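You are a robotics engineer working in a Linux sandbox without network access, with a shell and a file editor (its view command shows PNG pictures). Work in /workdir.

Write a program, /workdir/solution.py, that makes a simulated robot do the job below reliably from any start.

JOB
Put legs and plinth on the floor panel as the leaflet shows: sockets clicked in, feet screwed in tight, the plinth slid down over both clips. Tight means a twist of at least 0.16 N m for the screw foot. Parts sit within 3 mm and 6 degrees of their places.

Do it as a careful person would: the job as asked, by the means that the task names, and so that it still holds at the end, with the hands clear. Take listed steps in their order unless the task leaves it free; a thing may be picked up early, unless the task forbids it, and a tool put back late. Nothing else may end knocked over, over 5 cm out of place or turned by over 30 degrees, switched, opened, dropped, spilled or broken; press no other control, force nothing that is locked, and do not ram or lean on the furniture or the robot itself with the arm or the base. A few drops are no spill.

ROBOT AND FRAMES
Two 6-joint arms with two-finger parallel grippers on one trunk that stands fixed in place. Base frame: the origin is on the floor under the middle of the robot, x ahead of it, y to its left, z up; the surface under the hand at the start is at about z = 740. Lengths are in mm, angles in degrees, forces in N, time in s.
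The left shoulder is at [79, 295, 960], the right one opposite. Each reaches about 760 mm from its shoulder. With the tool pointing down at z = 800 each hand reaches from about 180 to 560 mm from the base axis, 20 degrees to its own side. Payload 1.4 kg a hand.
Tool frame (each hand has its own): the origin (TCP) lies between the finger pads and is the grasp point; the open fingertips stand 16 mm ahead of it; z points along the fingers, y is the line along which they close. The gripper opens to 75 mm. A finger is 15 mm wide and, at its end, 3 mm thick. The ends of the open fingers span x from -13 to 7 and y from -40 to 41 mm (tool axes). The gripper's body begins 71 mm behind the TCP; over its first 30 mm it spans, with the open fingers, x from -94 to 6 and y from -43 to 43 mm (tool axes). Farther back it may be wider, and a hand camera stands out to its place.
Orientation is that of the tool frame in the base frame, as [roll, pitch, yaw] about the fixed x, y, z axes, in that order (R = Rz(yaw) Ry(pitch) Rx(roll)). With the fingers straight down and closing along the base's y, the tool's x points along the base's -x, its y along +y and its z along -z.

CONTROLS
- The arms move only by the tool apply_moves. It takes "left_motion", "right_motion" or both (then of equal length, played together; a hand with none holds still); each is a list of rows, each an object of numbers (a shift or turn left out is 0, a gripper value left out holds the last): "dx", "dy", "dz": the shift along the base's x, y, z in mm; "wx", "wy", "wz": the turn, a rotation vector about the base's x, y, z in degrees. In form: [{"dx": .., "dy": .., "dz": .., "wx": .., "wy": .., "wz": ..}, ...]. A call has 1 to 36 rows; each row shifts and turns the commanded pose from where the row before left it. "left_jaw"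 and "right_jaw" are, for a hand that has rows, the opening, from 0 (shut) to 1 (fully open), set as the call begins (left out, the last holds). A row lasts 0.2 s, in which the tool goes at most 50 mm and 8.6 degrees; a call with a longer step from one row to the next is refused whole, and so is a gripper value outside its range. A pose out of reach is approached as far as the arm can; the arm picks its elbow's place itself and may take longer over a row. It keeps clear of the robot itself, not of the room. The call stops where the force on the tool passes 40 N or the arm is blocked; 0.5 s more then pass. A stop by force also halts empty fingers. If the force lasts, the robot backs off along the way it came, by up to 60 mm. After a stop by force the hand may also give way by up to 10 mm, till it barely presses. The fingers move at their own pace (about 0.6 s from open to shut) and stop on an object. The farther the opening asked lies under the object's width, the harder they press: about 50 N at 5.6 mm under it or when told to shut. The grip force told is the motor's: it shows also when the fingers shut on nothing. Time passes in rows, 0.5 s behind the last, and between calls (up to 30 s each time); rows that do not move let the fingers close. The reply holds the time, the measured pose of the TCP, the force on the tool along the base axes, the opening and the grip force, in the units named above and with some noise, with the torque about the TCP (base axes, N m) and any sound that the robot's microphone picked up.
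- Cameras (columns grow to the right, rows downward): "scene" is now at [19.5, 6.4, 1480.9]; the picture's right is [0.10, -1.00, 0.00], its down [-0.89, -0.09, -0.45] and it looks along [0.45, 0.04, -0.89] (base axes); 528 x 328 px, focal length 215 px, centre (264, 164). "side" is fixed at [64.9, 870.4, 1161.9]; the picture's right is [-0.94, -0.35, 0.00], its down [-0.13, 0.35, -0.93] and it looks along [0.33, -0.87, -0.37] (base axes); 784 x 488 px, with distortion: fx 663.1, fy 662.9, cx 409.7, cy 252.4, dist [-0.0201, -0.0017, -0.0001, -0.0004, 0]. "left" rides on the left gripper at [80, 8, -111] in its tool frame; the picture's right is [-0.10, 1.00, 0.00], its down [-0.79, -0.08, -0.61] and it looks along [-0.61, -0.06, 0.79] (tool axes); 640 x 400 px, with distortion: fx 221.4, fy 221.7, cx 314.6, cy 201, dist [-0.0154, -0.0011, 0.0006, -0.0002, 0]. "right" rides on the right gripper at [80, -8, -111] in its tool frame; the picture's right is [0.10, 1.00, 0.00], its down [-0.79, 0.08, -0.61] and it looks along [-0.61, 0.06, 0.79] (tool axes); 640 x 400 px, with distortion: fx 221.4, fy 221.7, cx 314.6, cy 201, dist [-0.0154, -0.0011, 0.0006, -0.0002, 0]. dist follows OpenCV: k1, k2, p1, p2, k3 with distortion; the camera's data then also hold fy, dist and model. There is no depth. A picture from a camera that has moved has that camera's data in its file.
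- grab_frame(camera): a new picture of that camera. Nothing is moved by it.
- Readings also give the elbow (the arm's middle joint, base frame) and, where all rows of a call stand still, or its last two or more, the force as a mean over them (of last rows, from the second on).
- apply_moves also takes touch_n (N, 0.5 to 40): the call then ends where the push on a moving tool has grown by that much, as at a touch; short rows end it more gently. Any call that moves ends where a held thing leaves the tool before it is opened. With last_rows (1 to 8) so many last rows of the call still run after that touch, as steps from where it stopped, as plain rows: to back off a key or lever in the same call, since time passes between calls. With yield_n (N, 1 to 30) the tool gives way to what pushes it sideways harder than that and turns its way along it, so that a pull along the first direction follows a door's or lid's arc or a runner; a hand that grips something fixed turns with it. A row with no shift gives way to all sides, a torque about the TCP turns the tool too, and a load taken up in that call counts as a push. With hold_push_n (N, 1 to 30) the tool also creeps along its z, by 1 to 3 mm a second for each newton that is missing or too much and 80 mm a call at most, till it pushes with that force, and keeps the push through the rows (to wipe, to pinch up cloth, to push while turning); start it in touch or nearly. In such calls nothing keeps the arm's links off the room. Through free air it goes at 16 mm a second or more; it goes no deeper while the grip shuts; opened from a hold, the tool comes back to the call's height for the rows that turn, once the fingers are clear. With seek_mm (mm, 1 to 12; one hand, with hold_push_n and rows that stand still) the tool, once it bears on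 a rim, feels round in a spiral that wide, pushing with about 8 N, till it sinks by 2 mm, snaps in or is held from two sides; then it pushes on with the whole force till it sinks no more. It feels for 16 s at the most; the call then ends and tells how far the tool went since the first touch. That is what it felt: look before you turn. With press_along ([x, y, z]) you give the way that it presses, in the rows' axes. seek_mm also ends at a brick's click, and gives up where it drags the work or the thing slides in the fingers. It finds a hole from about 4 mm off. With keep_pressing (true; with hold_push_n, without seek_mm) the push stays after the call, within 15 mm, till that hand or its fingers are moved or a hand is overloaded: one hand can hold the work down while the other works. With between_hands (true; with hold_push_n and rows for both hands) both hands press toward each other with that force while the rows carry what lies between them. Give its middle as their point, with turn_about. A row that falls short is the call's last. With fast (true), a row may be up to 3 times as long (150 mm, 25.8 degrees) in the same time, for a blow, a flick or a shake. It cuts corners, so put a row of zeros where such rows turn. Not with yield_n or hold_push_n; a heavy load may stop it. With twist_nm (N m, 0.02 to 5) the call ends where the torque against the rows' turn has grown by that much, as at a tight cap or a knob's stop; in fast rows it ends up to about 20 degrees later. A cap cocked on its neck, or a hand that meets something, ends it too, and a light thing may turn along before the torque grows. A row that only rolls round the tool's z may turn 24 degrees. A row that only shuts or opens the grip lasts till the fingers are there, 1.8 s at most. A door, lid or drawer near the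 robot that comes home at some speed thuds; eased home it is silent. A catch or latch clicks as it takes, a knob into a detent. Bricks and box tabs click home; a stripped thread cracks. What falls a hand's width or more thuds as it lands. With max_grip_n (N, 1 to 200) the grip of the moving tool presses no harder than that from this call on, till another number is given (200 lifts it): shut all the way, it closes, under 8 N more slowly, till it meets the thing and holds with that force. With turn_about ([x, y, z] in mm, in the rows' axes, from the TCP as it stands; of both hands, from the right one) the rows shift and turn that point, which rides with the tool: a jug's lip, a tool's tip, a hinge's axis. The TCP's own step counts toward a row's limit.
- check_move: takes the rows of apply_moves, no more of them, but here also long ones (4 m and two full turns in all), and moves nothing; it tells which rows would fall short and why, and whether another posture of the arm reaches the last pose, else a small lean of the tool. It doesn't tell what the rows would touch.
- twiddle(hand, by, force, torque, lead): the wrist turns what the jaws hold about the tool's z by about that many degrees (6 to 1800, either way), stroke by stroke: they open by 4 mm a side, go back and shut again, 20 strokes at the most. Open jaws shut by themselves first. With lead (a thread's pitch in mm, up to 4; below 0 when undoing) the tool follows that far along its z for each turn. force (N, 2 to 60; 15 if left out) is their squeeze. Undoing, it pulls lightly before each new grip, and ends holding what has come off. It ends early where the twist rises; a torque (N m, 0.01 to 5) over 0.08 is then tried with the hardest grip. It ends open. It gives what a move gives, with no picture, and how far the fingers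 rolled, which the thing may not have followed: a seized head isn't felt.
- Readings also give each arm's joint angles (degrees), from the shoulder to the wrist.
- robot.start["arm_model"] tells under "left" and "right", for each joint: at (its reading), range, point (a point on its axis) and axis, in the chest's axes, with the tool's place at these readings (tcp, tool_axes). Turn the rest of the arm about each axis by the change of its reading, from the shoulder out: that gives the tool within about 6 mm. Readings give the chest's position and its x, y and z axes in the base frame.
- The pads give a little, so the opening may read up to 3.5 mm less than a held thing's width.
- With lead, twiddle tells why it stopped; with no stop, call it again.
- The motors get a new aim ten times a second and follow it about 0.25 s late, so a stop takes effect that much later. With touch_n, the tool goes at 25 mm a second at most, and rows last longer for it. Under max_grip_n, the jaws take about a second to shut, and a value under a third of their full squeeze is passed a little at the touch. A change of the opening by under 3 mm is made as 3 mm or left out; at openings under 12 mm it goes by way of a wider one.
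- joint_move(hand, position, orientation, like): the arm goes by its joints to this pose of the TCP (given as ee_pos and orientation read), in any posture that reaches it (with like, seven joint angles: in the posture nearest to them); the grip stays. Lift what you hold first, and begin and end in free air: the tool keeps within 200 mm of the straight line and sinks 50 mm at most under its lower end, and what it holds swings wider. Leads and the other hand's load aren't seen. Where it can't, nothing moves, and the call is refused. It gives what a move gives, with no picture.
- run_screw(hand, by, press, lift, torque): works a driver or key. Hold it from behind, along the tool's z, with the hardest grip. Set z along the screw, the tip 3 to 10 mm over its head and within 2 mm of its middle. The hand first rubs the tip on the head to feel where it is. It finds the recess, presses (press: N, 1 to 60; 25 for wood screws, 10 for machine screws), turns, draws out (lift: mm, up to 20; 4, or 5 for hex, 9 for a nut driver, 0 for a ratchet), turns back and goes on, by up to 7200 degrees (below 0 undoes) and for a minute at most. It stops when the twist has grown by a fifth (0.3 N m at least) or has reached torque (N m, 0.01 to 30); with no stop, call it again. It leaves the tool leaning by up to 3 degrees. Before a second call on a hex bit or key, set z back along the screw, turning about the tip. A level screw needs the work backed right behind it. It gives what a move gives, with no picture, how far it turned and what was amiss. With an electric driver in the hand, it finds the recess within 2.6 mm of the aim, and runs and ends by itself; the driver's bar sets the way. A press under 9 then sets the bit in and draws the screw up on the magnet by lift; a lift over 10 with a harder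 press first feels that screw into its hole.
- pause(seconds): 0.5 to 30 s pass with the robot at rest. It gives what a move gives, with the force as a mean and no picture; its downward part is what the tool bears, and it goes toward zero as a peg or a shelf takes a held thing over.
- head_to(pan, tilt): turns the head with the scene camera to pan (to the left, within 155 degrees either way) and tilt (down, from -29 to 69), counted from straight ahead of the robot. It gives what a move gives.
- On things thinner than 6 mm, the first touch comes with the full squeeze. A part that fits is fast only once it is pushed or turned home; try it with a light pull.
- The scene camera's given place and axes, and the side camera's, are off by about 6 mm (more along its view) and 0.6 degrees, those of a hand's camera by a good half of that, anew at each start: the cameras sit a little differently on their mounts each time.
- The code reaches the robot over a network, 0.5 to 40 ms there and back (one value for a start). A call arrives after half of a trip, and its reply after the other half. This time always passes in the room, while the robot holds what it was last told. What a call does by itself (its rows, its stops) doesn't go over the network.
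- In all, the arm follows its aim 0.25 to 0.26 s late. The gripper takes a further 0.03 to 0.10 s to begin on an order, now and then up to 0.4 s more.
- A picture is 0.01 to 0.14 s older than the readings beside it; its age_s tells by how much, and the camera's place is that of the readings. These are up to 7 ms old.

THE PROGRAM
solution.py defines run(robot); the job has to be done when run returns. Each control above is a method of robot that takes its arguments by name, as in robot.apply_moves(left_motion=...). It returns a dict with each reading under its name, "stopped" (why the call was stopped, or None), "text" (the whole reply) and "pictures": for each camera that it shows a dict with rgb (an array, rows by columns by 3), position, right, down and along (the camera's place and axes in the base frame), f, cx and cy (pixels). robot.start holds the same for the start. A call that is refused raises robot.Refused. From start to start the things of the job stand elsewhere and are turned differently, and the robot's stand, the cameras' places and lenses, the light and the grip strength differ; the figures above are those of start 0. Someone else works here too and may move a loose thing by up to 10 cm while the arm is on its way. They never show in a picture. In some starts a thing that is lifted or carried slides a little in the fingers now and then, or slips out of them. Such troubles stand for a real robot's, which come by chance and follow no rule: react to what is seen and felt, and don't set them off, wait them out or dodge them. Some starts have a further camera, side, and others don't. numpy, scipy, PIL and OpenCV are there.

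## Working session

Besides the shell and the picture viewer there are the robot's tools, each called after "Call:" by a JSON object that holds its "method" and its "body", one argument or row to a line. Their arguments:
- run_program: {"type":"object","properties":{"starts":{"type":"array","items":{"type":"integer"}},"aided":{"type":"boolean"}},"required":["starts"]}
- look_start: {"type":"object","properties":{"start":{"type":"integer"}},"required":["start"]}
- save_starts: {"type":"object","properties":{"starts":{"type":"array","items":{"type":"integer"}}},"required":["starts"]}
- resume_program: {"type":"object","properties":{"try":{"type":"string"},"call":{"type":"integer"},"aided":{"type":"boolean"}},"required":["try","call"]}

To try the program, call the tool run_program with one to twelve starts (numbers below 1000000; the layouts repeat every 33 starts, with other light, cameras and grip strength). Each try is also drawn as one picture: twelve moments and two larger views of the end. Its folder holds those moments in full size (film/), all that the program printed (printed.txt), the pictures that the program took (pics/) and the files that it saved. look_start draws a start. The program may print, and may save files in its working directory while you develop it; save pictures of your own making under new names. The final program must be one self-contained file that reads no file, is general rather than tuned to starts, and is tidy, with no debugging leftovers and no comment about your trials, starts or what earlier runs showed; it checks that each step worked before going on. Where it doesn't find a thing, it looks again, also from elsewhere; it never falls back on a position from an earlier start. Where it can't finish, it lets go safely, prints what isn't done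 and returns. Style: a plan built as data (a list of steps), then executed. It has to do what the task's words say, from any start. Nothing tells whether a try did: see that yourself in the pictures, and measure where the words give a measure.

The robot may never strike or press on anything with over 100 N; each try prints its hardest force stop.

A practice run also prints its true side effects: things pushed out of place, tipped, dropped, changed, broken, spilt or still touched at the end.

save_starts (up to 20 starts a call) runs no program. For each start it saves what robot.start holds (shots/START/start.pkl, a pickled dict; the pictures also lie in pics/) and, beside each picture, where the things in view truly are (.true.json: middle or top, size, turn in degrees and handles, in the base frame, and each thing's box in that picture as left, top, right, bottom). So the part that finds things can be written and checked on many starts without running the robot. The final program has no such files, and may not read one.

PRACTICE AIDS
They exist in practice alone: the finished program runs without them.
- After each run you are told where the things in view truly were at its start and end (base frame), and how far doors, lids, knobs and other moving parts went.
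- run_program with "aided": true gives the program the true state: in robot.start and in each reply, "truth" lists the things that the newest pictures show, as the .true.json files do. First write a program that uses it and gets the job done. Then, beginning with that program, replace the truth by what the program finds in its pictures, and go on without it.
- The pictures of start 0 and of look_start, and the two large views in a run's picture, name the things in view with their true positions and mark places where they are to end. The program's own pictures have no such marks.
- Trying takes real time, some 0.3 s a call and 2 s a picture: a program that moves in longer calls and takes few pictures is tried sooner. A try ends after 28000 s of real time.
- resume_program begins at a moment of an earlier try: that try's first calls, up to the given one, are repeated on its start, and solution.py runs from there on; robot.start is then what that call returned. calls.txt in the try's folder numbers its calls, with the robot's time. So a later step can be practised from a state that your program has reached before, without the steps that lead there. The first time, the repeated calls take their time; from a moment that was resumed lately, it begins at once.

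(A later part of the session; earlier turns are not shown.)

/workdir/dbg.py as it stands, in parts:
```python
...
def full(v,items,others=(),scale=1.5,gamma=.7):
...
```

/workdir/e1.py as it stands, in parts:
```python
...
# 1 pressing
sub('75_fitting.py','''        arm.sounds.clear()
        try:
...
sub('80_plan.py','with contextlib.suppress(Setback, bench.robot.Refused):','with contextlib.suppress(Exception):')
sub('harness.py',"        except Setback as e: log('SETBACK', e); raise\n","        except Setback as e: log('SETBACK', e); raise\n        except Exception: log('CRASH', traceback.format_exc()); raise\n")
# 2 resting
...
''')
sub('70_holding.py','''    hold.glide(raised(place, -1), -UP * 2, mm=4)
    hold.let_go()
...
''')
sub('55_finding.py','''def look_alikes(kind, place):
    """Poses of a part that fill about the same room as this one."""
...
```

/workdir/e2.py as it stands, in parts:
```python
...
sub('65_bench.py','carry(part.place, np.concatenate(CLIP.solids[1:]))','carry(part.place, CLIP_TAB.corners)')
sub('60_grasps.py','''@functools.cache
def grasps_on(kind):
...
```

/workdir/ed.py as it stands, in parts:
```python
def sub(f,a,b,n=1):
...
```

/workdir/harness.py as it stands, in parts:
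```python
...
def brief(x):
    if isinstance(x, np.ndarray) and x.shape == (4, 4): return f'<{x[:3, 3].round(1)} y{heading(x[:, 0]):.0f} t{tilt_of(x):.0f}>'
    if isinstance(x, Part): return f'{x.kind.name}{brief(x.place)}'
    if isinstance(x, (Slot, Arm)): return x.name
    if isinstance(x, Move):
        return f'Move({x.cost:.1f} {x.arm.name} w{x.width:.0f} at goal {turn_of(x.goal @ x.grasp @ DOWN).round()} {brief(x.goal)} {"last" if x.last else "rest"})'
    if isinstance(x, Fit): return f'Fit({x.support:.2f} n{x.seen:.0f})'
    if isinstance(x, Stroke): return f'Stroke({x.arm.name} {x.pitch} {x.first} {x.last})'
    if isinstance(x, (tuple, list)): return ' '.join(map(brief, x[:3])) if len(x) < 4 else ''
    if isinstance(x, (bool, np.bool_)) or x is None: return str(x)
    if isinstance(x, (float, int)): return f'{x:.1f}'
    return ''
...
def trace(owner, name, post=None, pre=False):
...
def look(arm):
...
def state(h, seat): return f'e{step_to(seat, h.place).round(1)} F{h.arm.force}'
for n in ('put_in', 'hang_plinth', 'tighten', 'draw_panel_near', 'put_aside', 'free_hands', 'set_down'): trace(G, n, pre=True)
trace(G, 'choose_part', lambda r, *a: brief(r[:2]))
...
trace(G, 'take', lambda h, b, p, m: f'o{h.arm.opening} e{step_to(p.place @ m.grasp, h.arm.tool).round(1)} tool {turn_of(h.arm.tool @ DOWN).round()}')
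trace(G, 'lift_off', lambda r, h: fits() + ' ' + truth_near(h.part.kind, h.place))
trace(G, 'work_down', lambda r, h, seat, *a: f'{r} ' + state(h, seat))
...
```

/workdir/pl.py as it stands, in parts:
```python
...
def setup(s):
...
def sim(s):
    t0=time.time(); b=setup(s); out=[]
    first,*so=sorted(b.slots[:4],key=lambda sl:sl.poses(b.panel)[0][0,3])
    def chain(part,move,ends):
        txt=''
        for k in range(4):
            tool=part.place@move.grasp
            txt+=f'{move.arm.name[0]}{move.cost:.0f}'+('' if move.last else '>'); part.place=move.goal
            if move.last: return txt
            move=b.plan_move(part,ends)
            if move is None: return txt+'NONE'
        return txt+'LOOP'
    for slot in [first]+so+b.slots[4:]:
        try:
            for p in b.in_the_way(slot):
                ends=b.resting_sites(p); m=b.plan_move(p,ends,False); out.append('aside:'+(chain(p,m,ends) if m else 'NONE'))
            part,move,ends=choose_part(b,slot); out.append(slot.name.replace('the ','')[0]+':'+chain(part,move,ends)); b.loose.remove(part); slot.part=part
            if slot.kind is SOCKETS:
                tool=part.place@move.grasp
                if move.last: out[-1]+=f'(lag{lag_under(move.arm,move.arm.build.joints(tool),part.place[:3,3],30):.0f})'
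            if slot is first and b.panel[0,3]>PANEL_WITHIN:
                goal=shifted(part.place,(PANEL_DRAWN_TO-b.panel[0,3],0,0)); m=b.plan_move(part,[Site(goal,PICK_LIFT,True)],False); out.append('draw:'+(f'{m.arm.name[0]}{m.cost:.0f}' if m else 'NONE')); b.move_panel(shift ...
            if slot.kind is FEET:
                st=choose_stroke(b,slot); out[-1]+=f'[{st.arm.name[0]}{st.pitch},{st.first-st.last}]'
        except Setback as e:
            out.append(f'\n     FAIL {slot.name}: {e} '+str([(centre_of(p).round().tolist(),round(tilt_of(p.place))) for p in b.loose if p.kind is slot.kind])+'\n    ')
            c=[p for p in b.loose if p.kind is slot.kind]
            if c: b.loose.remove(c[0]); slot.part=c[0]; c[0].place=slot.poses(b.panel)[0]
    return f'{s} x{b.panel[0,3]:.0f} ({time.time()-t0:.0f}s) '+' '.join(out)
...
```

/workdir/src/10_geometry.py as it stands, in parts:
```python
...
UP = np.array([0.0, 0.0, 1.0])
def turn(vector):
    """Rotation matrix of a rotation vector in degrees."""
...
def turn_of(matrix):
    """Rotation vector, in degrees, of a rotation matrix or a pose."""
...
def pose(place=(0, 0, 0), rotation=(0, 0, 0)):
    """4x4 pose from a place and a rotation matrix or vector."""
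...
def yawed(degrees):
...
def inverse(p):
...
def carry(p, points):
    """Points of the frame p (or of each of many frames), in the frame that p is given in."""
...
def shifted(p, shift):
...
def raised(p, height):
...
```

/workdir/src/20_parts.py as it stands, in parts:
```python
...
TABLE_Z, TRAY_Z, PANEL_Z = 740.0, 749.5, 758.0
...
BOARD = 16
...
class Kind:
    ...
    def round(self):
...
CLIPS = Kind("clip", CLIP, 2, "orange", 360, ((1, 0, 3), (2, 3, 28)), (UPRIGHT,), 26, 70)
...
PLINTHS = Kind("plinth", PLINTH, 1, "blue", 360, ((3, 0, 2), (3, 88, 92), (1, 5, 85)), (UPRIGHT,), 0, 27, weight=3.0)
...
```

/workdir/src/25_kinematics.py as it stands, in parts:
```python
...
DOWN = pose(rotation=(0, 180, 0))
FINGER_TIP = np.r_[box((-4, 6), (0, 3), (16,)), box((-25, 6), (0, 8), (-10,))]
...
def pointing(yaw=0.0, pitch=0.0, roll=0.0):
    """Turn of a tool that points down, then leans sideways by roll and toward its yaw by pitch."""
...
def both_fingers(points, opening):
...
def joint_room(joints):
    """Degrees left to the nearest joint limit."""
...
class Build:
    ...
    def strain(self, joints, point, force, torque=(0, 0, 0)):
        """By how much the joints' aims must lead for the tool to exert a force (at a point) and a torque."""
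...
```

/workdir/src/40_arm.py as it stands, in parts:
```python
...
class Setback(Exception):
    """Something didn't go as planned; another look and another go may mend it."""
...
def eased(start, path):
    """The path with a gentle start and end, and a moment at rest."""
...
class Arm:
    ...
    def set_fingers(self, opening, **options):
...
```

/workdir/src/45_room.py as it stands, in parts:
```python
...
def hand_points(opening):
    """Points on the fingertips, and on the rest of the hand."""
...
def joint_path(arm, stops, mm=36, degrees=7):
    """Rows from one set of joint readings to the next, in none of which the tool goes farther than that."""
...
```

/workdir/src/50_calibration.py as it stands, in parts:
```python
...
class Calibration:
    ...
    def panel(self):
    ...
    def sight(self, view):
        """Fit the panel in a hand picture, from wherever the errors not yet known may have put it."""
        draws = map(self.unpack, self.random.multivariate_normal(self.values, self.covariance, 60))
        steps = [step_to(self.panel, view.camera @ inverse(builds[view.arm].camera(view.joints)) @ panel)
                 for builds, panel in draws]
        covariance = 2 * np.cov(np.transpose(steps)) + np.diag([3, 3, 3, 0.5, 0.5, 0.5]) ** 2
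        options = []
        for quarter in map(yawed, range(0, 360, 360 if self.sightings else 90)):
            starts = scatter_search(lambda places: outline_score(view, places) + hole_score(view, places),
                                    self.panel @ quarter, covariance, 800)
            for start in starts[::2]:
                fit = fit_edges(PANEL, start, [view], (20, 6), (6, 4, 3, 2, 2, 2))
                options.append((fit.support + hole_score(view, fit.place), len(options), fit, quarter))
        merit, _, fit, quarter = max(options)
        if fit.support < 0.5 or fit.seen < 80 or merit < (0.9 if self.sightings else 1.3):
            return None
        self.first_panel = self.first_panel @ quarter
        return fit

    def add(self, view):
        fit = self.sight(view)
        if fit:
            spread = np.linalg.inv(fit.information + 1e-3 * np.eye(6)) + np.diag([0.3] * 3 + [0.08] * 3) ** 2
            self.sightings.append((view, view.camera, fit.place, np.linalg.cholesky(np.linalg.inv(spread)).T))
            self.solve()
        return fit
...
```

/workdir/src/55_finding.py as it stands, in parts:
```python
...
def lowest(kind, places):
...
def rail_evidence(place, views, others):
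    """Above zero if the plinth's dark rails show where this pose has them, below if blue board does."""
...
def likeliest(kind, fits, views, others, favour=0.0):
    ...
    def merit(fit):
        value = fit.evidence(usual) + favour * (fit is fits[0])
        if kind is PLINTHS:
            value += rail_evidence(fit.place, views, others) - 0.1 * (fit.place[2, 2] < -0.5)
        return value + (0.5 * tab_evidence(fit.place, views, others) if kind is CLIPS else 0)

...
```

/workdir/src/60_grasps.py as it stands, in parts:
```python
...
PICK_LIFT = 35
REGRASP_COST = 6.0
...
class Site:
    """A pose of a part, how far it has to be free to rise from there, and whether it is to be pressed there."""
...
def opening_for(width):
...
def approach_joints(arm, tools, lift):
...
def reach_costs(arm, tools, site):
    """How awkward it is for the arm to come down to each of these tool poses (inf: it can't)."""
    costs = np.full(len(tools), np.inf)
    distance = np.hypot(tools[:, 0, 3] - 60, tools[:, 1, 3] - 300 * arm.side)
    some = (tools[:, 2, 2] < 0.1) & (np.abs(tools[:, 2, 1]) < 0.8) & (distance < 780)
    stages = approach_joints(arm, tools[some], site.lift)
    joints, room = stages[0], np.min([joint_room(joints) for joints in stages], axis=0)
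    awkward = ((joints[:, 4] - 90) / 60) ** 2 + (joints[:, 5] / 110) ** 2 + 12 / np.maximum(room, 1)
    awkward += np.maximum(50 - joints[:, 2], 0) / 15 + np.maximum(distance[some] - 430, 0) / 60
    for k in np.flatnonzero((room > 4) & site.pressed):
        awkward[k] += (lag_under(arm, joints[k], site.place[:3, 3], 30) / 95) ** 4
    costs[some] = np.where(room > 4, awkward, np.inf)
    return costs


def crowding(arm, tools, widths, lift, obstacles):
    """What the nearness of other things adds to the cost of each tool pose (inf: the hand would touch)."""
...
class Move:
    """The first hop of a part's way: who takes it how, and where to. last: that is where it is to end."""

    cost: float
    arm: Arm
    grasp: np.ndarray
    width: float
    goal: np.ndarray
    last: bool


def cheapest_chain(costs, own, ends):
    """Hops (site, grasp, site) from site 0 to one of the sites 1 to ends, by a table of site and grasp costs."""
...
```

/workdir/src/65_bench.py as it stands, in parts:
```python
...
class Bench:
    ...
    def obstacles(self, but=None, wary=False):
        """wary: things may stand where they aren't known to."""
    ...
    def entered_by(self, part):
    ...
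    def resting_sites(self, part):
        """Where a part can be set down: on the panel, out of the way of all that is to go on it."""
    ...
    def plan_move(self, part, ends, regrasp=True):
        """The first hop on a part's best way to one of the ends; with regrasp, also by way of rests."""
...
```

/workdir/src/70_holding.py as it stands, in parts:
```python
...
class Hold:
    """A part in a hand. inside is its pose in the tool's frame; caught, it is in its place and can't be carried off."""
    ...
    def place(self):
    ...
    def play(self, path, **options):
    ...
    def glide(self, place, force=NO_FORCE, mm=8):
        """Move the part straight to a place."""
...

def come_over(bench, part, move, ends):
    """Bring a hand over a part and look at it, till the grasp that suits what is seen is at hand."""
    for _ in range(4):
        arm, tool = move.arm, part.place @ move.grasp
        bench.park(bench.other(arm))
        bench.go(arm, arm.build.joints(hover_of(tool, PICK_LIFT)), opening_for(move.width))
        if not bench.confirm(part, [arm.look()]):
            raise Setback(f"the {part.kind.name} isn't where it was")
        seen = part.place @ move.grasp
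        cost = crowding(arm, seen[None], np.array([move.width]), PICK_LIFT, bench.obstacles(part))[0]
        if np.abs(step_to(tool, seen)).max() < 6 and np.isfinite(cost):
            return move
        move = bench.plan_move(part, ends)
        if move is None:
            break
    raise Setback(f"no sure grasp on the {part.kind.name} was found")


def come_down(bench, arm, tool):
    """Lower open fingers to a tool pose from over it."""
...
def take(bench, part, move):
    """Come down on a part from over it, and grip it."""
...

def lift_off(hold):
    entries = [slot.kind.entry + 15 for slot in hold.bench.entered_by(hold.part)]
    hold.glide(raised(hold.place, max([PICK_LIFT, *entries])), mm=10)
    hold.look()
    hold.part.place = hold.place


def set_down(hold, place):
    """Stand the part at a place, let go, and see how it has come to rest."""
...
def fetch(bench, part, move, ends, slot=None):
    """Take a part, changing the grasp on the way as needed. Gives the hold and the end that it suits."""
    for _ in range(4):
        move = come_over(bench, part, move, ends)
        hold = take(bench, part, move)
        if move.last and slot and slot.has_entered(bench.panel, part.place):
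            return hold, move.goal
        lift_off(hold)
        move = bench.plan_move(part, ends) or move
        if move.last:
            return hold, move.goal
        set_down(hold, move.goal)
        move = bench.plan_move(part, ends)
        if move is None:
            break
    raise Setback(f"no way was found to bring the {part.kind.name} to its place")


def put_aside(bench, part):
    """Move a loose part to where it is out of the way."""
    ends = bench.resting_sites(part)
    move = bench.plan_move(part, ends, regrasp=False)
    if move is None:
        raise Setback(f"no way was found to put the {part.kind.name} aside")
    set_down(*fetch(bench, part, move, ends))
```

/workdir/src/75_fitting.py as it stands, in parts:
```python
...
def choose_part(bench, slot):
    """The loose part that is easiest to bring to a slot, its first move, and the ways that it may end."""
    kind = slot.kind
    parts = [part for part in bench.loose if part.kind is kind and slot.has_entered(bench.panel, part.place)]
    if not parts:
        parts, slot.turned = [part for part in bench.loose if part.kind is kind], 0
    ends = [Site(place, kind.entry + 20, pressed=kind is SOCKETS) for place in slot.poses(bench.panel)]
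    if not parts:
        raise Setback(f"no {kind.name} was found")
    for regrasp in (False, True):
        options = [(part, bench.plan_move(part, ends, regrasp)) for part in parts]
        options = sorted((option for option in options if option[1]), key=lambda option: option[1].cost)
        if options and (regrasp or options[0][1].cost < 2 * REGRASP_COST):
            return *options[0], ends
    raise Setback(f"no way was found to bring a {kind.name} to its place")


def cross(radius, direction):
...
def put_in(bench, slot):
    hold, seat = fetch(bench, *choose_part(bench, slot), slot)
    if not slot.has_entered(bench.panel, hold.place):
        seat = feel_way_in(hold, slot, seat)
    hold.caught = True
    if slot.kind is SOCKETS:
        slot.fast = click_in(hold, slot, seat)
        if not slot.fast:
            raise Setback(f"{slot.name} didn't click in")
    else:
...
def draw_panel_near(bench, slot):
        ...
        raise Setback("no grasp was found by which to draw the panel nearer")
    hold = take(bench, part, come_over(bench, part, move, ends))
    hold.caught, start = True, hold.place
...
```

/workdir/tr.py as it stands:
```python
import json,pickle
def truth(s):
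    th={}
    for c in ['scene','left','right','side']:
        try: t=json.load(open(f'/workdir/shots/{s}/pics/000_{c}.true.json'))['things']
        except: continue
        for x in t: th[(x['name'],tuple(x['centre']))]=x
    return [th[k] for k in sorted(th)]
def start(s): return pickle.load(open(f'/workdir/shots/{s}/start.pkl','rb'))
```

```bash
cd /workdir && cat > t4.py <<'EOF'
import tr,numpy as np
for s in range(33):
    T=tr.truth(s); o=[]
    for t in T:
        c=t['centre']; r=min(np.hypot(c[0]-60,c[1]-300*sd) for sd in(1,-1))
        if r>590 or ('plinth' in t['name'] and t['tilt']>20): o.append(f"{t['name'].split()[-1]} {c} y{t['yaw']:.0f} t{t['tilt']} r{r:.0f}")
    if o: print(s,'; '.join(o))
EOF
python3 t4.py; python3 pl.py 6 9 10 11 17 20 23 30 2>&1 | cut -c1-330; ls shots/9/pics shots/11/pics
```

```text
0 clip [512.0, -229.0, 756.0] y141 t21 r458
2 tube [645.0, 217.0, 757.0] y90 t90 r591
4 tube [653.0, 170.0, 757.0] y93 t90 r607; plinth [438.0, -500.0, 752.0] y2 t90 r428
6 socket [679.0, 386.0, 758.0] y-22 t0 r625; tube [700.0, 208.0, 785.0] y-117 t0 r647; clip [722.0, -230.0, 747.0] y134 t0 r666
7 plinth [432.0, -459.0, 752.0] y-6 t90 r405
9 tube [674.0, 309.0, 785.0] y65 t0 r614; clip [670.0, -266.0, 753.0] y-17 t17 r611; clip [760.0, -170.0, 747.0] y6 t0 r712
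10 socket [672.0, 455.0, 763.0] y-131 t11 r631; socket [684.0, 348.0, 758.0] y-15 t23 r626; tube [708.0, 263.0, 785.0] y129 t0 r649; clip [723.0, -172.0, 747.0] y-145 t0 r675
11 plinth [537.0, -466.0, 753.0] y-170 t90 r505
16 plinth [369.0, -496.0, 752.0] y1 t90 r366
17 tube [678.0, 216.0, 757.0] y-93 t90 r624; clip [711.0, -190.0, 747.0] y-36 t0 r660
20 tube [707.0, 292.0, 756.0] y-88 t90 r647; clip [708.0, -212.0, 747.0] y51 t0 r654; plinth [545.0, -464.0, 753.0] y179 t90 r512
21 plinth [380.0, -463.0, 757.0] y-15 t93 r359
23 clip [671.0, -181.0, 747.0] y-106 t0 r622
30 tube [705.0, 287.0, 756.0] y-84 t90 r645
6 x420 (19s) s:l10(lag135) draw:r3 s:l4(lag50) s:l18>r6 s:l21>l7 t:l4 t:l6 t:l4 t:l8 c:r21>l10 c:r22 p:r9 f:r7[l30,140] f:r4[r20,150] f:r4[l0,200] f:r3[r0,200]
9 x420 (16s) s:l9(lag120) draw:r3 s:l6(lag72) s:l18>r8 aside:l8 s:l10(lag115) t:l3 t:l5 t:l7 t:r13 
     FAIL clip 1: no way was found to bring a clip to its place [([762.0, -172.0, 747.0], 6), ([673.0, -269.0, 756.0], 36)]
     
     FAIL clip 2: no way was found to bring a clip to its place [([673.0, -269.0, 756.0], 36)]
     p:r12 f:l6[l20,140] f:r4[r30,120] f:r6[l0,200] f:r5[r0,200]
10 x420 (14s) s:l5(lag83) draw:l3 s:l8(lag94) s:l21>l7 s:l44>r14 t:l5 t:l3 t:l5 t:l8 c:r14 
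     FAIL clip 2: no way was found to bring a clip to its place [([723.0, -165.0, 747.0], 1)]
     p:r3 f:r5[r40,120] f:r4[r0,200] f:r8[l20,140] f:r5[l0,200]
11 x436 (16s) s:l5(lag100) s:l5(lag56) s:l20>r8 s:l17(lag126) t:l4 t:l6 t:l3 t:l6 c:r22>l10 c:r24>r11 
     FAIL the plinth: no way was found to bring a plinth to its place [([536.0, -461.0, 750.0], 90)]
     f:l7[l30,130] f:r5[r30,130] f:r5[l0,200] f:r3[r0,200]
17 x420 (24s) s:l5(lag99) draw:r4 aside:l7 s:l3(lag59) s:l16(lag163) s:l15(lag129) t:l3 t:l6 t:r11 t:l27>l7 c:r27>l10 c:r43>r15 p:r12 f:l6[l20,150] f:r5[r30,120] f:r5[l0,200] f:r5[r0,200]
20 x442 (17s) s:l3(lag54) s:l6(lag104) s:l7(lag107) s:l23>r11 t:l4 t:l6 t:l3 t:l31>l11 c:r22>l10 c:r19 
     FAIL the plinth: no way was found to bring a plinth to its place [([550.0, -461.0, 750.0], 90)]
     f:l7[l30,140] f:r5[r30,120] f:r5[l0,200] f:r3[r0,200]
23 x423 (18s) s:l4(lag82) s:l7(lag94) s:l20>r8 s:l18(lag159) t:l3 t:l4 t:l3 t:l8 c:r12 c:r29>l12 p:r13>l3 f:r5[l0,200] f:l7[l40,140] f:r3[r0,200] f:r5[r30,130]
30 x420 (19s) s:l6(lag101) draw:r4 s:l3(lag48) s:l19(lag163) aside:l7 s:l9(lag109) t:l3 t:l5 t:r12 t:l29>l9 c:r19 c:r14 p:r19>l8 f:l6[l20,150] f:r4[r30,130] f:r5[l0,200] f:r3[r0,200]
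shots/11/pics:
000_left.json
000_left.png
000_left.true.json
000_right.json
000_right.png
000_right.true.json
000_scene.json
000_scene.png
000_scene.true.json
000_side.json
000_side.png
000_side.true.json

shots/9/pics:
000_left.json
000_left.png
000_left.true.json
000_right.json
000_right.png
000_right.true.json
000_scene.json
000_scene.png
000_scene.true.json
000_side.json
000_side.png
000_side.true.json
```

Call:
{"method": "look_start", "body": {
  "start": 9
}}

```text
time: 0.0
left_ee_pos: [226.8, 497.1, 994.5]
left_orientation: [179.3, -0.1, -179.9]
left_force: [0.7, 0.7, 0.4]
left_torque: [0.03, 0.04, 0.01]
left_opening: 75.1
left_gripper_force: 0.0
left_joint angles: [-42.7, 3.3, 0.0, 97.9, 78.4, 90.6, -42.6]
left_elbow: [85.9, 323.9, 1224.1]
right_ee_pos: [288.4, -421.6, 957.4]
right_orientation: [-179.4, 0.1, 179.9]
right_force: [1.0, 0.0, 0.5]
right_torque: [0.02, 0.01, 0.0]
right_opening: 75.1
right_gripper_force: 0.0
right_joint angles: [-23.8, 5.6, 0.0, 103.8, 70.2, 90.5, -23.7]
right_elbow: [102.0, -318.1, 1223.1]
chest position: [0.0, 0.1, 960.1]
chest axes: [[1.0, 0.0, 0.0], [0.0, 1.0, 0.0], [0.0, 0.0, 1.0]]
head pan, tilt: [-3.8, 52.3]
pictures: runs/033_start9/pics/000_scene.png, runs/033_start9/pics/000_right.png, runs/033_start9/pics/000_left.png, runs/033_start9/pics/000_side.png
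```

Call:
{"method": "look_start", "body": {
  "start": 11
}}

```text
time: 0.0
left_ee_pos: [337.6, 205.3, 959.8]
left_orientation: [179.7, -0.1, -180.0]
left_force: [-0.3, 0.9, -0.1]
left_torque: [0.03, 0.01, 0.01]
left_opening: 75.0
left_gripper_force: 0.2
left_joint angles: [16.5, 14.1, 0.0, 93.3, 72.8, 90.2, 16.6]
left_elbow: [141.0, 276.0, 1215.9]
right_ee_pos: [322.3, -86.5, 959.8]
right_orientation: [-179.9, 0.1, -179.8]
right_force: [0.0, -0.1, -0.1]
right_torque: [0.0, -0.01, 0.0]
right_opening: 75.0
right_gripper_force: 0.1
right_joint angles: [34.9, 22.5, 0.0, 82.1, 75.4, 90.1, 34.8]
right_elbow: [159.0, -231.1, 1204.2]
chest position: [0.1, -0.1, 960.0]
chest axes: [[1.0, 0.0, 0.0], [0.0, 1.0, 0.0], [0.0, 0.0, 1.0]]
head pan, tilt: [-7.8, 53.0]
pictures: runs/034_start11/pics/000_scene.png, runs/034_start11/pics/000_right.png, runs/034_start11/pics/000_left.png, runs/034_start11/pics/000_side.png
```

```bash
cd /workdir && python3 -c "
import cv2,numpy as np
a=cv2.imread('runs/033_start9/pics/000_scene.png');b=cv2.imread('runs/034_start11/pics/000_scene.png')
print(a.shape)
a=cv2.imread('shots/9/pics/000_scene.png');b=cv2.imread('shots/11/pics/000_scene.png')
f=lambda x:cv2.resize(x[20:230,60:480],None,fx=2.2,fy=2.2,interpolation=cv2.INTER_CUBIC)
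cv2.imwrite('v/a.png',np.vstack([f(a),f(b)]))"; python3 -c "
import tr
for s in (9,11):
    print(s,[(t['name'].split()[-1],t['centre'],t['tilt']) for t in tr.truth(s)])"
```

```text
(328, 528, 3)
9 [('panel', [510.0, 50.0, 749.0], 0), ('socket', [445.0, 358.0, 768.0], 0), ('socket', [498.0, 448.0, 767.0], 23), ('socket', [575.0, 358.0, 768.0], 0), ('socket', [606.0, 458.0, 768.0], 2), ('tube', [394.0, 438.0, 794.0], 0), ('tube', [474.0, 272.0, 795.0], 0), ('tube', [536.0, 184.0, 774.0], 90), ('tube', [674.0, 309.0, 785.0], 0), ('clip', [670.0, -266.0, 753.0], 17), ('clip', [760.0, -170.0, 747.0], 0), ('foot', [412.0, -145.0, 770.0], 3), ('foot', [497.0, -288.0, 770.0], 3), ('foot', [505.0, -173.0, 771.0], 0), ('foot', [585.0, -244.0, 770.0], 0), ('plinth', [510.0, -353.0, 799.0], 0)]
11 [('panel', [437.0, 43.0, 749.0], 0), ('socket', [383.0, 444.0, 768.0], 0), ('socket', [390.0, 358.0, 768.0], 0), ('socket', [569.0, 457.0, 767.0], 23), ('socket', [605.0, 364.0, 763.0], 11), ('tube', [310.0, 394.0, 794.0], 0), ('tube', [380.0, 238.0, 794.0], 0), ('tube', [518.0, 313.0, 794.0], 0), ('tube', [632.0, 274.0, 785.0], 0), ('clip', [533.0, -291.0, 756.0], 0), ('clip', [585.0, -177.0, 756.0], 0), ('foot', [368.0, -260.0, 771.0], 0), ('foot', [368.0, -173.0, 771.0], 0), ('foot', [461.0, -290.0, 770.0], 2), ('foot', [485.0, -205.0, 770.0], 1), ('plinth', [537.0, -466.0, 753.0], 90)]
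```

View /workdir/v/a.png

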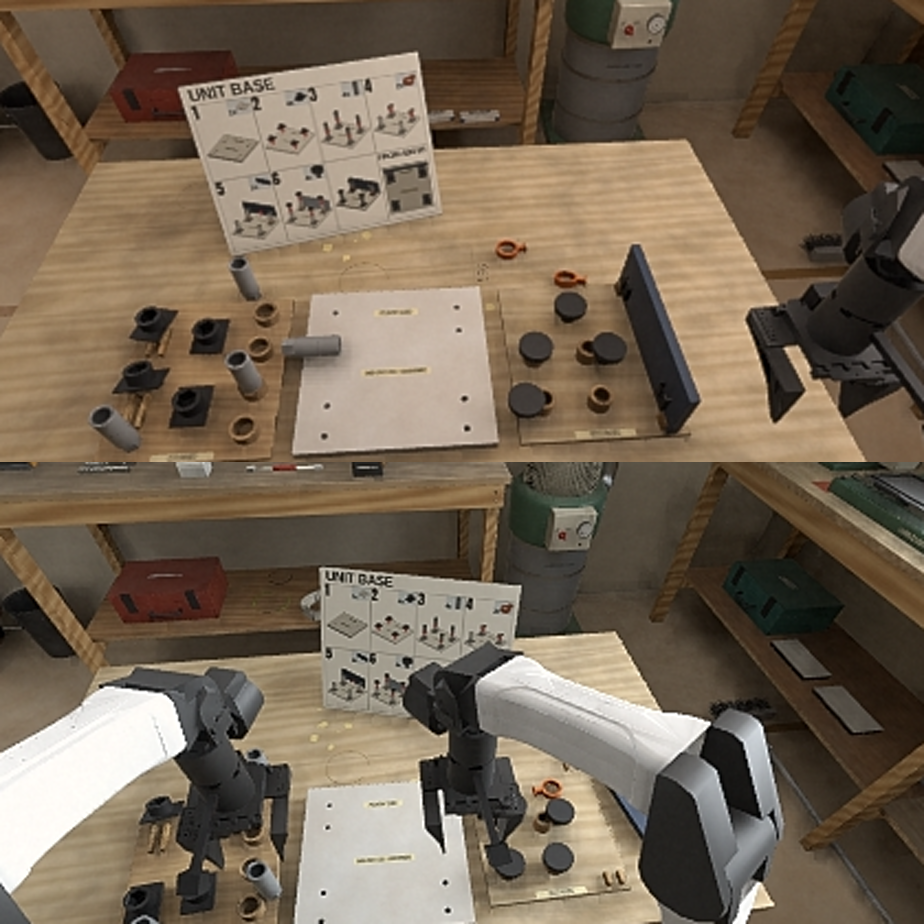

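```bash
cd /workdir && cat > t5.py <<'EOF'
from pl import *
def scoop(edge,lean,spin,pitch,opening):
    t=edge@pose(rotation=(0,-lean,0))@yawed(spin)@pointing(0,pitch)
    s=-np.sign((inverse(edge)@t)[2,1])
    return t@pose((0,-s*(opening/2+3),-16))
for s in (11,20):
    b=setup(s); p=[p for p in b.loose if p.kind is PLINTHS][0]; arm=b.arms[1]
    print(s,p.place.round(2))
    for x0 in (-135,-120,-90,-60,60,90,120,135):
      for lean in (55,62):
        row=[]
        for spin in (90,-90):
          for pitch in range(-45,61,15):
            edge=pose((x0,-9,88),np.array([[0,0,-1],[-1,0,0],[0,1,0.]]).T)
            t=p.place@scoop(edge,lean,spin,pitch,36); t=raised(t,740-(p.place@edge)[2,3])
            st=approach_joints(arm,t[None],35); room=min(joint_room(j)[0] for j in st)
            tips,rest=hand_points(36); z=carry(t,rest)[:,2].min()-740
            if room>0: row.append(f'{spin}/{pitch}:r{room:.0f} z{z:.0f}')
        if row: print(x0,lean,' '.join(row))
for s in (9,10,17,6):
    b=setup(s); arm=b.arms[1]
    for p in b.loose:
        if p.kind is CLIPS and p.place[0,3]>640:
            row=[]
            for lean in (15,20,25,30,35,40,45,50):
                best=(-99,)
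                for a in range(0,360,10):
                    for spin in (90,-90):
                        t=p.place@scoop(yawed(a)@pose((-21,0,0)),lean,spin,0,26)
                        st=approach_joints(arm,t[None],35); room=min(joint_room(j)[0] for j in st)
                        best=max(best,(round(room),a,spin))
                row.append(f'{lean}:{best}')
            print(s,p.place[:3,3].round(),' '.join(row))
EOF
python3 t5.py
```

```text
11 [[  -0.98    0.     -0.18  545.09]
 [  -0.18   -0.      0.98 -510.31]
 [   0.      1.      0.    746.37]
 [   0.      0.      0.      1.  ]]
-135 55 90/15:r14 z11 90/30:r47 z8 90/45:r48 z3 90/60:r28 z-19
-135 62 90/15:r20 z7 90/30:r41 z4 90/45:r41 z-0 90/60:r22 z-16 -90/-45:r0 z-29
-120 55 90/15:r29 z11 90/30:r47 z8 90/45:r45 z3 90/60:r25 z-19
-120 62 90/15:r30 z7 90/30:r41 z4 90/45:r38 z-0 90/60:r19 z-16 -90/-45:r0 z-29
-90 55 90/15:r37 z11 90/30:r47 z8 90/45:r39 z3 90/60:r19 z-19
-90 62 90/15:r30 z7 90/30:r41 z4 90/45:r32 z-0 90/60:r14 z-16 -90/-45:r1 z-29
-60 55 90/0:r11 z11 90/15:r37 z11 90/30:r47 z8 90/45:r34 z3 90/60:r13 z-19
-60 62 90/0:r12 z7 90/15:r31 z7 90/30:r42 z4 90/45:r26 z-0 90/60:r8 z-16 -90/-45:r2 z-29
60 55 90/-15:r19 z4 90/0:r33 z11 90/15:r38 z11 90/30:r35 z8 90/45:r10 z3
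60 62 90/-15:r15 z-2 90/0:r26 z7 90/15:r31 z7 90/30:r26 z4 90/45:r0 z-0
90 55 90/-15:r27 z4 90/0:r33 z11 90/15:r39 z11 90/30:r27 z8 90/45:r3 z3
90 62 90/-15:r24 z-2 90/0:r26 z7 90/15:r32 z7 90/30:r19 z4
120 55 90/-15:r31 z4 90/0:r33 z11 90/15:r38 z11 90/30:r20 z8
120 62 90/-15:r25 z-2 90/0:r26 z7 90/15:r32 z7 90/30:r11 z4
135 55 90/-30:r3 z-13 90/-15:r31 z4 90/0:r33 z11 90/15:r34 z11 90/30:r17 z8
135 62 90/-15:r25 z-2 90/0:r26 z7 90/15:r32 z7 90/30:r7 z4
20 [[  -1.      0.      0.03  548.96]
 [   0.03   -0.      1.   -511.34]
 [   0.      1.      0.    746.02]
 [   0.      0.      0.      1.  ]]
-135 55 90/30:r22 z8 90/45:r48 z3 90/60:r39 z-19
-135 62 90/30:r23 z4 90/45:r45 z-0 90/60:r34 z-16
-120 55 90/30:r34 z8 90/45:r50 z3 90/60:r36 z-19
-120 62 90/30:r34 z4 90/45:r47 z-0 90/60:r31 z-16
-90 55 90/30:r41 z8 90/45:r52 z3 90/60:r30 z-19
-90 62 90/30:r35 z4 90/45:r47 z-0 90/60:r25 z-16
-60 55 90/15:r25 z11 90/30:r41 z8 90/45:r48 z3 90/60:r24 z-19
-60 62 90/15:r25 z7 90/30:r35 z4 90/45:r42 z-0 90/60:r19 z-16
60 55 90/0:r25 z11 90/15:r35 z11 90/30:r40 z8 90/45:r26 z3
60 62 90/0:r20 z7 90/15:r28 z7 90/30:r33 z4 90/45:r18 z-0
90 55 90/0:r31 z11 90/15:r35 z11 90/30:r40 z8 90/45:r20 z3
90 62 90/0:r26 z7 90/15:r28 z7 90/30:r33 z4 90/45:r12 z-0
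120 55 90/-15:r1 z4 90/0:r35 z11 90/15:r35 z11 90/30:r36 z8 90/45:r13 z3
120 62 90/0:r28 z7 90/15:r27 z7 90/30:r32 z4 90/45:r5 z-0
135 55 90/-15:r5 z4 90/0:r35 z11 90/15:r35 z11 90/30:r33 z8 90/45:r10 z3
135 62 90/0:r28 z7 90/15:r27 z7 90/30:r32 z4 90/45:r1 z-0
9 [ 761. -164.  740.] 15:(-4, 270, -90) 20:(-4, 270, -90) 25:(-4, 270, -90) 30:(-4, 270, -90) 35:(-4, 270, -90) 40:(-4, 270, -90) 45:(-4, 260, -90) 50:(18, 200, 90)
9 [ 676. -263.  748.] 15:(-14, 240, -90) 20:(-10, 250, -90) 25:(-6, 250, -90) 30:(-4, 260, 90) 35:(-4, 270, 90) 40:(-4, 280, -90) 45:(-4, 290, -90) 50:(11, 250, 90)
10 [ 728. -172.  740.] 15:(-4, 350, 90) 20:(-4, 350, 90) 25:(-4, 350, 90) 30:(-4, 350, 90) 35:(15, 350, 90) 40:(27, 340, 90) 45:(35, 340, -90) 50:(35, 340, -90)
17 [ 714. -188.  740.] 15:(-5, 320, -90) 20:(-5, 320, -90) 25:(-5, 310, -90) 30:(-5, 310, -90) 35:(17, 240, 90) 40:(31, 230, 90) 45:(36, 220, 90) 50:(40, 240, -90)
6 [ 717. -233.  738.] 15:(-4, 340, 90) 20:(-4, 340, 90) 25:(-4, 340, 90) 30:(10, 70, 90) 35:(25, 50, -90) 40:(34, 50, 90) 45:(41, 40, 90) 50:(43, 40, 90)
```

```bash
cd /workdir && sed -i 's/    print(s,p.place.round(2))/    p.place=p.place@pose((0,0,100),(0,180,0)); print(s,p.place[:3,3].round(),p.place[:3,2].round(2))/; s/for s in (9,10,17,6):/for s in ():/' t5.py && python3 t5.py
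```

```text
11 [ 527. -412.  747.] [ 0.18 -0.98 -0.  ]
-135 55 90/-45:r4 z-30 -90/45:r4 z3 -90/60:r16 z-19
-135 62 90/-45:r4 z-29 -90/60:r13 z-16
-120 55 90/-45:r0 z-30 -90/45:r5 z3 -90/60:r16 z-19
-120 62 90/-45:r4 z-29 -90/60:r13 z-16
-90 55 -90/45:r8 z3 -90/60:r16 z-19
-90 62 -90/60:r12 z-16
-60 55 -90/45:r11 z3 -90/60:r16 z-19
-60 62 -90/60:r12 z-16
60 55 -90/60:r21 z-19
60 62 -90/60:r17 z-16
90 55 -90/60:r22 z-19
90 62 -90/60:r19 z-16
120 55 -90/60:r24 z-19
120 62 -90/60:r20 z-16
135 55 -90/60:r21 z-19
135 62 -90/60:r12 z-16
20 [ 552. -411.  746.] [-0.03 -1.   -0.  ]
-135 55 -90/30:r12 z8 -90/45:r21 z3 -90/60:r15 z-19
-135 62 -90/45:r17 z-0 -90/60:r11 z-16
-120 55 -90/30:r12 z8 -90/45:r21 z3 -90/60:r16 z-19
-120 62 -90/45:r16 z-0 -90/60:r12 z-16
-90 55 -90/30:r11 z8 -90/45:r21 z3 -90/60:r18 z-19
-90 62 -90/45:r16 z-0 -90/60:r14 z-16
-60 55 -90/30:r8 z8 -90/45:r21 z3 -90/60:r20 z-19
-60 62 -90/45:r16 z-0 -90/60:r16 z-16
60 55 -90/45:r24 z3 -90/60:r28 z-19
60 62 -90/45:r18 z-0 -90/60:r24 z-16
90 55 -90/45:r5 z3 -90/60:r29 z-19
90 62 -90/60:r26 z-16
120 55 -90/60:r31 z-19
120 62 -90/60:r27 z-16
135 55 -90/60:r32 z-19
135 62 -90/60:r28 z-16
```

```bash
cd /workdir && cat > src/72_scooping.py <<'EOF'
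# ---------------------------------------------------------------- scooping up what no plain grasp reaches

SCOOP_RUN, SCOOP_RISE = 12, 12  # a fingertip starts so far from the edge, and so high


@dataclass
class Scoop:
    """One fingertip slides along the table to an edge; as the fingers shut, the part swings into line with them.

    In the part's frame: the grasp that comes of it, the point where the edge meets the table, the ways in and up."""

    grasp: np.ndarray
    width: float
    cost: float
    swing: float
    edge: np.ndarray
    way: np.ndarray
    up: np.ndarray
    depth: float

    def tool(self, opening, depth):
        """The tool's pose with the lower fingertip on the table, that far past the edge."""
        side = np.cross(self.up, self.way)
        tool = pose(rotation=turn(side * self.swing) @ self.grasp[:3, :3])
        tips = (carry(tool, corners) for corners in both_fingers(FINGER_TIP[:4], opening))
        tip = min(tips, key=lambda corners: corners.mean(0) @ self.up)
        foremost = self.way * (tip @ self.way).max() + self.up * (tip @ self.up).min() + side * (tip @ side).mean()
        return shifted(tool, self.edge + self.way * depth - foremost)

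    @functools.cached_property
    def stages(self):
        """Where the open hand starts and where it ends, both somewhat raised."""
        return [shifted(self.tool(opening_for(self.width), depth), self.up * SCOOP_RISE)
                for depth in (-SCOOP_RUN, self.depth)]


@functools.cache
def scoops_on(kind):
    """A clip is scooped by the wall of its ring, a plinth that lies on its rails by its upper edge."""
    scoops = []
    if kind is CLIPS:
        for angle, side, lean in itertools.product(range(140, 401, 10), (90, -90), range(32, 53, 3)):
            out = turn(UP * angle)[:, 0]
            grasp = pose(out * 19 + UP * 21) @ pointing(angle + side)
            scoops.append(Scoop(grasp, 6, lean / 4, -lean, out * 21, -out, UP, 2))
    if kind is PLINTHS:
        for x, yaw, pitch, swing in itertools.product(range(-80, 81, 20), (0, 180), range(0, 52, 3), (30, 35, 40)):
            grasp = pose((x, BOARD / 2, 87)) @ pointing(yaw, pitch) @ pose((0, 0, -16))
            cost = abs(x) / 10 + pitch / 20 + swing / 10
            scoops.append(Scoop(grasp, BOARD, cost, swing, np.array([x, -9, 100]), -UP, np.array([0, 1, 0]), 16))
    return [scoop for scoop in scoops if carry(scoop.stages[1], hand_points(round(opening_for(scoop.width)))[1])
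            .dot(scoop.up).min() > scoop.edge @ scoop.up + SCOOP_RISE + 2]


def plan_scoop(bench, part):
    """The best scoop for a part, as a move that has the scoop's start for its grasp."""
    scoops = [scoop for scoop in scoops_on(part.kind) if part.place[2, :3] @ scoop.up > 0.8]
    moves = []
    for arm in bench.arms if scoops else ():
        starts, ends = part.place @ np.swapaxes([scoop.stages for scoop in scoops], 0, 1)
        costs = reach_costs(arm, ends, Site(part.place, 70 if part.kind is PLINTHS else 20))
        costs += [scoop.cost for scoop in scoops]
        for k in np.argsort(costs)[:min(40, np.isfinite(costs).sum())]:
            tools, widths = np.array([starts[k], ends[k]]), np.full(2, scoops[k].width)
            cost = costs[k] + crowding(arm, tools, widths, PICK_LIFT, bench.obstacles(part)).max()
            moves.append(Move(cost, arm, scoops[k].stages[0], scoops[k].width, None, False, scoops[k]))
    return min((move for move in moves if np.isfinite(move.cost)), key=lambda move: move.cost, default=None)


def scoop_up(bench, part, move):
    """Scoop up a part and stand it on the panel."""
    move = come_over(bench, part, move, lambda: plan_scoop(bench, part))
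    arm, scoop, opening = move.arm, move.scoop, opening_for(move.width)
    come_down(bench, arm, part.place @ move.grasp)
    trim = arm.aim - arm.build.joints(part.place @ move.grasp)
    for opening, depth in ((opening, -SCOOP_RUN), (opening, scoop.depth + 2),
                           (opening - 6, scoop.depth + 2), (opening - 12, scoop.depth + 2)):
        tool = part.place @ scoop.tool(opening, depth)
        joints = arm.build.joints(tool)
        aim = joints + trim + arm.build.strain(joints, tool[:3, 3], -UP * 3)
        arm.play(eased(arm.aim, joint_path(arm, [arm.aim, aim], 4, 2)), opening)
    arm.set_fingers(0, max_grip_n=200)
    bench.hold = hold = Hold(bench, part, move)
    hold.inside = inverse(scoop.grasp)
    lift_off(hold, 2)
    move = bench.plan_move(part, bench.resting_sites(part), regrasp=False)
    if move is None:
        raise Setback(f"there is no room to set the {part.kind.name} down")
    set_down(hold, move.goal)
EOF
cat > e3.py <<'EOF'
from ed import sub
sub('60_grasps.py','''    last: bool

''','''    last: bool
    scoop: "Scoop" = None

''')
sub('60_grasps.py','(np.abs(tools[:, 2, 1]) < 0.8)','(np.abs(tools[:, 2, 1]) < 0.88)')
sub('70_holding.py','def come_over(bench, part, move, ends):','def come_over(bench, part, move, replan):')
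sub('70_holding.py','''        move = bench.plan_move(part, ends)
        if move is None:
            break
    raise Setback(f"no sure''','''        move = replan()
        if move is None:
            break
    raise Setback(f"no sure''')
sub('70_holding.py','move = come_over(bench, part, move, ends)','move = come_over(bench, part, move, lambda: bench.plan_move(part, ends))')
sub('75_fitting.py','hold = take(bench, part, come_over(bench, part, move, ends))','hold = take(bench, part, come_over(bench, part, move, lambda: bench.plan_move(part, ends, regrasp=False)))')
sub('70_holding.py','''def lift_off(hold):
    entries = [slot.kind.entry + 15 for slot in hold.bench.entered_by(hold.part)]
    hold.glide(raised(hold.place, max([PICK_LIFT, *entries])), mm=10)
    hold.look()
''','''def lift_off(hold, spread=1.0):
    heights = [PICK_LIFT, PICK_LIFT + TABLE_Z - lowest(hold.part.kind, hold.place),
               *(slot.kind.entry + 15 for slot in hold.bench.entered_by(hold.part))]
    hold.glide(raised(hold.place, max(heights)), mm=10)
    hold.look(spread)
''')
sub('75_fitting.py','''    for regrasp in (False, True):
        options = [(part, bench.plan_move(part, ends, regrasp)) for part in parts]
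        options = sorted((option for option in options if option[1]), key=lambda option: option[1].cost)
        if options and (regrasp or options[0][1].cost < 2 * REGRASP_COST):
            return *options[0], ends
    raise Setback(f"no way was found to bring a {kind.name} to its place")
''','''    options = []
    for plan, good_enough in ((lambda part: bench.plan_move(part, ends, regrasp=False), 2 * REGRASP_COST),
                              (lambda part: bench.plan_move(part, ends), 5 * REGRASP_COST),
                              (lambda part: plan_scoop(bench, part), np.inf)):
        options += [(part, move) for part in parts if (move := plan(part))]
        options.sort(key=lambda option: option[1].cost)
        if options and options[0][1].cost < good_enough:
            return *options[0], ends
    raise Setback(f"no way was found to bring a {kind.name} to its place")


def fetch_for(bench, slot):
    """Take a part for a slot. Gives the hold and the seat that it suits."""
    part, move, ends = choose_part(bench, slot)
    if move.scoop:
        scoop_up(bench, part, move)
        move = bench.plan_move(part, ends)
    return fetch(bench, part, move, ends, slot)
''')
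sub('75_fitting.py','fetch(bench, *choose_part(bench, slot), slot)','fetch_for(bench, slot)',2)
sub('70_holding.py','''    for _ in range(4):
        move = come_over(bench, part, move, lambda''','''    for _ in range(4):
        if move is None:
            break
        move = come_over(bench, part, move, lambda''')
sub('70_holding.py','''        move = bench.plan_move(part, ends)
        if move is None:
            break
    raise Setback(f"no way was found to bring the''','''        move = bench.plan_move(part, ends)
    raise Setback(f"no way was found to bring the''')
sub('70_holding.py','''    move = bench.plan_move(part, ends, regrasp=False)
    if move is None:
        raise Setback(f"no way was found to put the {part.kind.name} aside")
    set_down(*fetch(bench, part, move, ends))''','''    set_down(*fetch(bench, part, bench.plan_move(part, ends, regrasp=False), ends))''')
sub('55_finding.py','''            value += rail_evidence(fit.place, views, others) - 0.1 * (fit.place[2, 2] < -0.5)
''','''            outward = np.sign(fit.place[1, 3]) * fit.place[1, 2]  # the way that it is likely to have fallen
            value += rail_evidence(fit.place, views, others) - 0.1 * (fit.place[2, 2] < -0.5) + 0.03 * outward
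''')
sub('72_scooping.py','''            cost = costs[k] + crowding''','''            cost = 2 * REGRASP_COST + costs[k] + crowding''')
sub('harness.py','''        return f'Move(''','''        if x.scoop: return f'Scoop({x.cost:.1f} {x.arm.name} swing {x.scoop.swing} edge {x.scoop.edge.round()} {turn_of(x.scoop.grasp @ DOWN).round()})'
        return f'Move(''')
sub('harness.py',"'free_hands', 'set_down')","'free_hands', 'set_down', 'scoop_up')")
sub('harness.py',"trace(G, 'lift_off', lambda r, h:","trace(G, 'plan_scoop', lambda r, *a: brief(r))\ntrace(G, 'lift_off', lambda r, h, *a:")
sub('pl.py','''            part,move,ends=choose_part(b,slot); out''','''            part,move,ends=choose_part(b,slot)
            if move.scoop:
                sc=move.scoop; out.append(f'SCOOP{move.cost:.0f}(sw{sc.swing} {sc.edge.round()} {turn_of(sc.grasp@DOWN).round()})')
                tool=raised(part.place@sc.stages[1],35); h=Hold.__new__(Hold); h.arm,h.width,h.inside=move.arm,move.width,inverse(sc.grasp); b.hold=h
                m=b.plan_move(part,b.resting_sites(part),False); b.hold=None; part.place=m.goal; out.append(f'rest{m.cost:.0f}'); move=b.plan_move(part,ends)
            out''')
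EOF
python3 e3.py && python3 pe.py 11 20 && python3 pl.py 6 9 10 11 17 20 23 30 2>&1 | cut -c1-400
```

```text
11 (29s) weak [0.92]
20 (36s) weak []
6 x420 (18s) s:l10(lag135) draw:r3 s:l4(lag50) s:l18>r6 s:l21>l7 t:l4 t:l6 t:l4 t:l8 c:r21>l10 c:r22 p:r9 f:r7[l30,140] f:r4[r20,150] f:r4[l0,200] f:r3[r0,200]
9 x420 (16s) s:l9(lag120) draw:r3 s:l6(lag72) s:l18>r8 aside:l8 s:l10(lag115) t:l3 t:l5 t:l7 t:r13 SCOOP33(sw-50 [20.  7.  0.] [ -0.  -0. -70.]) rest3 c:l15 
     FAIL clip 2: no way was found to bring a clip to its place [([673.0, -269.0, 756.0], 36)]
     p:r12 f:l6[l20,140] f:r4[r30,120] f:r6[l0,200] f:r5[r0,200]
10 x420 (15s) s:l5(lag83) draw:l3 s:l8(lag94) s:l21>l7 s:l44>r14 t:l5 t:l3 t:l5 t:l8 c:r14 SCOOP29(sw-38 [-20.   7.   0.] [ 0. -0. 70.]) rest3 c:r10 p:r3 f:r5[r40,120] f:r4[r0,200] f:r8[l20,140] f:r5[l0,200]
11 x436 (18s) s:l5(lag100) s:l5(lag56) s:l20>r8 s:l17(lag126) t:l4 t:l6 t:l3 t:l6 c:r22>l10 c:r24>r11 SCOOP33(sw40 [  0  -9 100] [  0. -45.   0.]) rest2 p:r36>l24>r14 f:l7[l30,130] f:r5[r30,130] f:r5[l0,200] f:r3[r0,200]
17 x420 (23s) s:l5(lag99) draw:r4 aside:l7 s:l3(lag59) s:l16(lag163) s:l15(lag129) t:l3 t:l6 t:r11 t:l27>l7 c:r27>l10 SCOOP28(sw-38 [16. 13.  0.] [  0.  -0. 130.]) rest2 c:r14 p:r12 f:l6[l20,150] f:r5[r30,120] f:r5[l0,200] f:r5[r0,200]
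20 x442 (17s) s:l3(lag54) s:l6(lag104) s:l7(lag107) s:l23>r11 t:l4 t:l6 t:l3 t:l31>l11 c:r22>l10 c:r19 SCOOP28(sw40 [  0  -9 100] [  0. -36.   0.]) rest2 p:r22>l10 f:l7[l30,140] f:r5[r30,120] f:r5[l0,200] f:r3[r0,200]
23 x423 (19s) s:l4(lag82) s:l7(lag94) s:l20>r8 s:l18(lag159) t:l3 t:l4 t:l3 t:l8 c:r12 c:r29>l12 p:r13>l3 f:r5[l0,200] f:l7[l40,140] f:r3[r0,200] f:r5[r30,130]
30 x420 (20s) s:l6(lag101) draw:r4 s:l3(lag48) s:l19(lag163) aside:l7 s:l9(lag109) t:l3 t:l5 t:r12 t:l29>l9 c:r19 c:r14 p:r19>l8 f:l6[l20,150] f:r4[r30,130] f:r5[l0,200] f:r3[r0,200]
```

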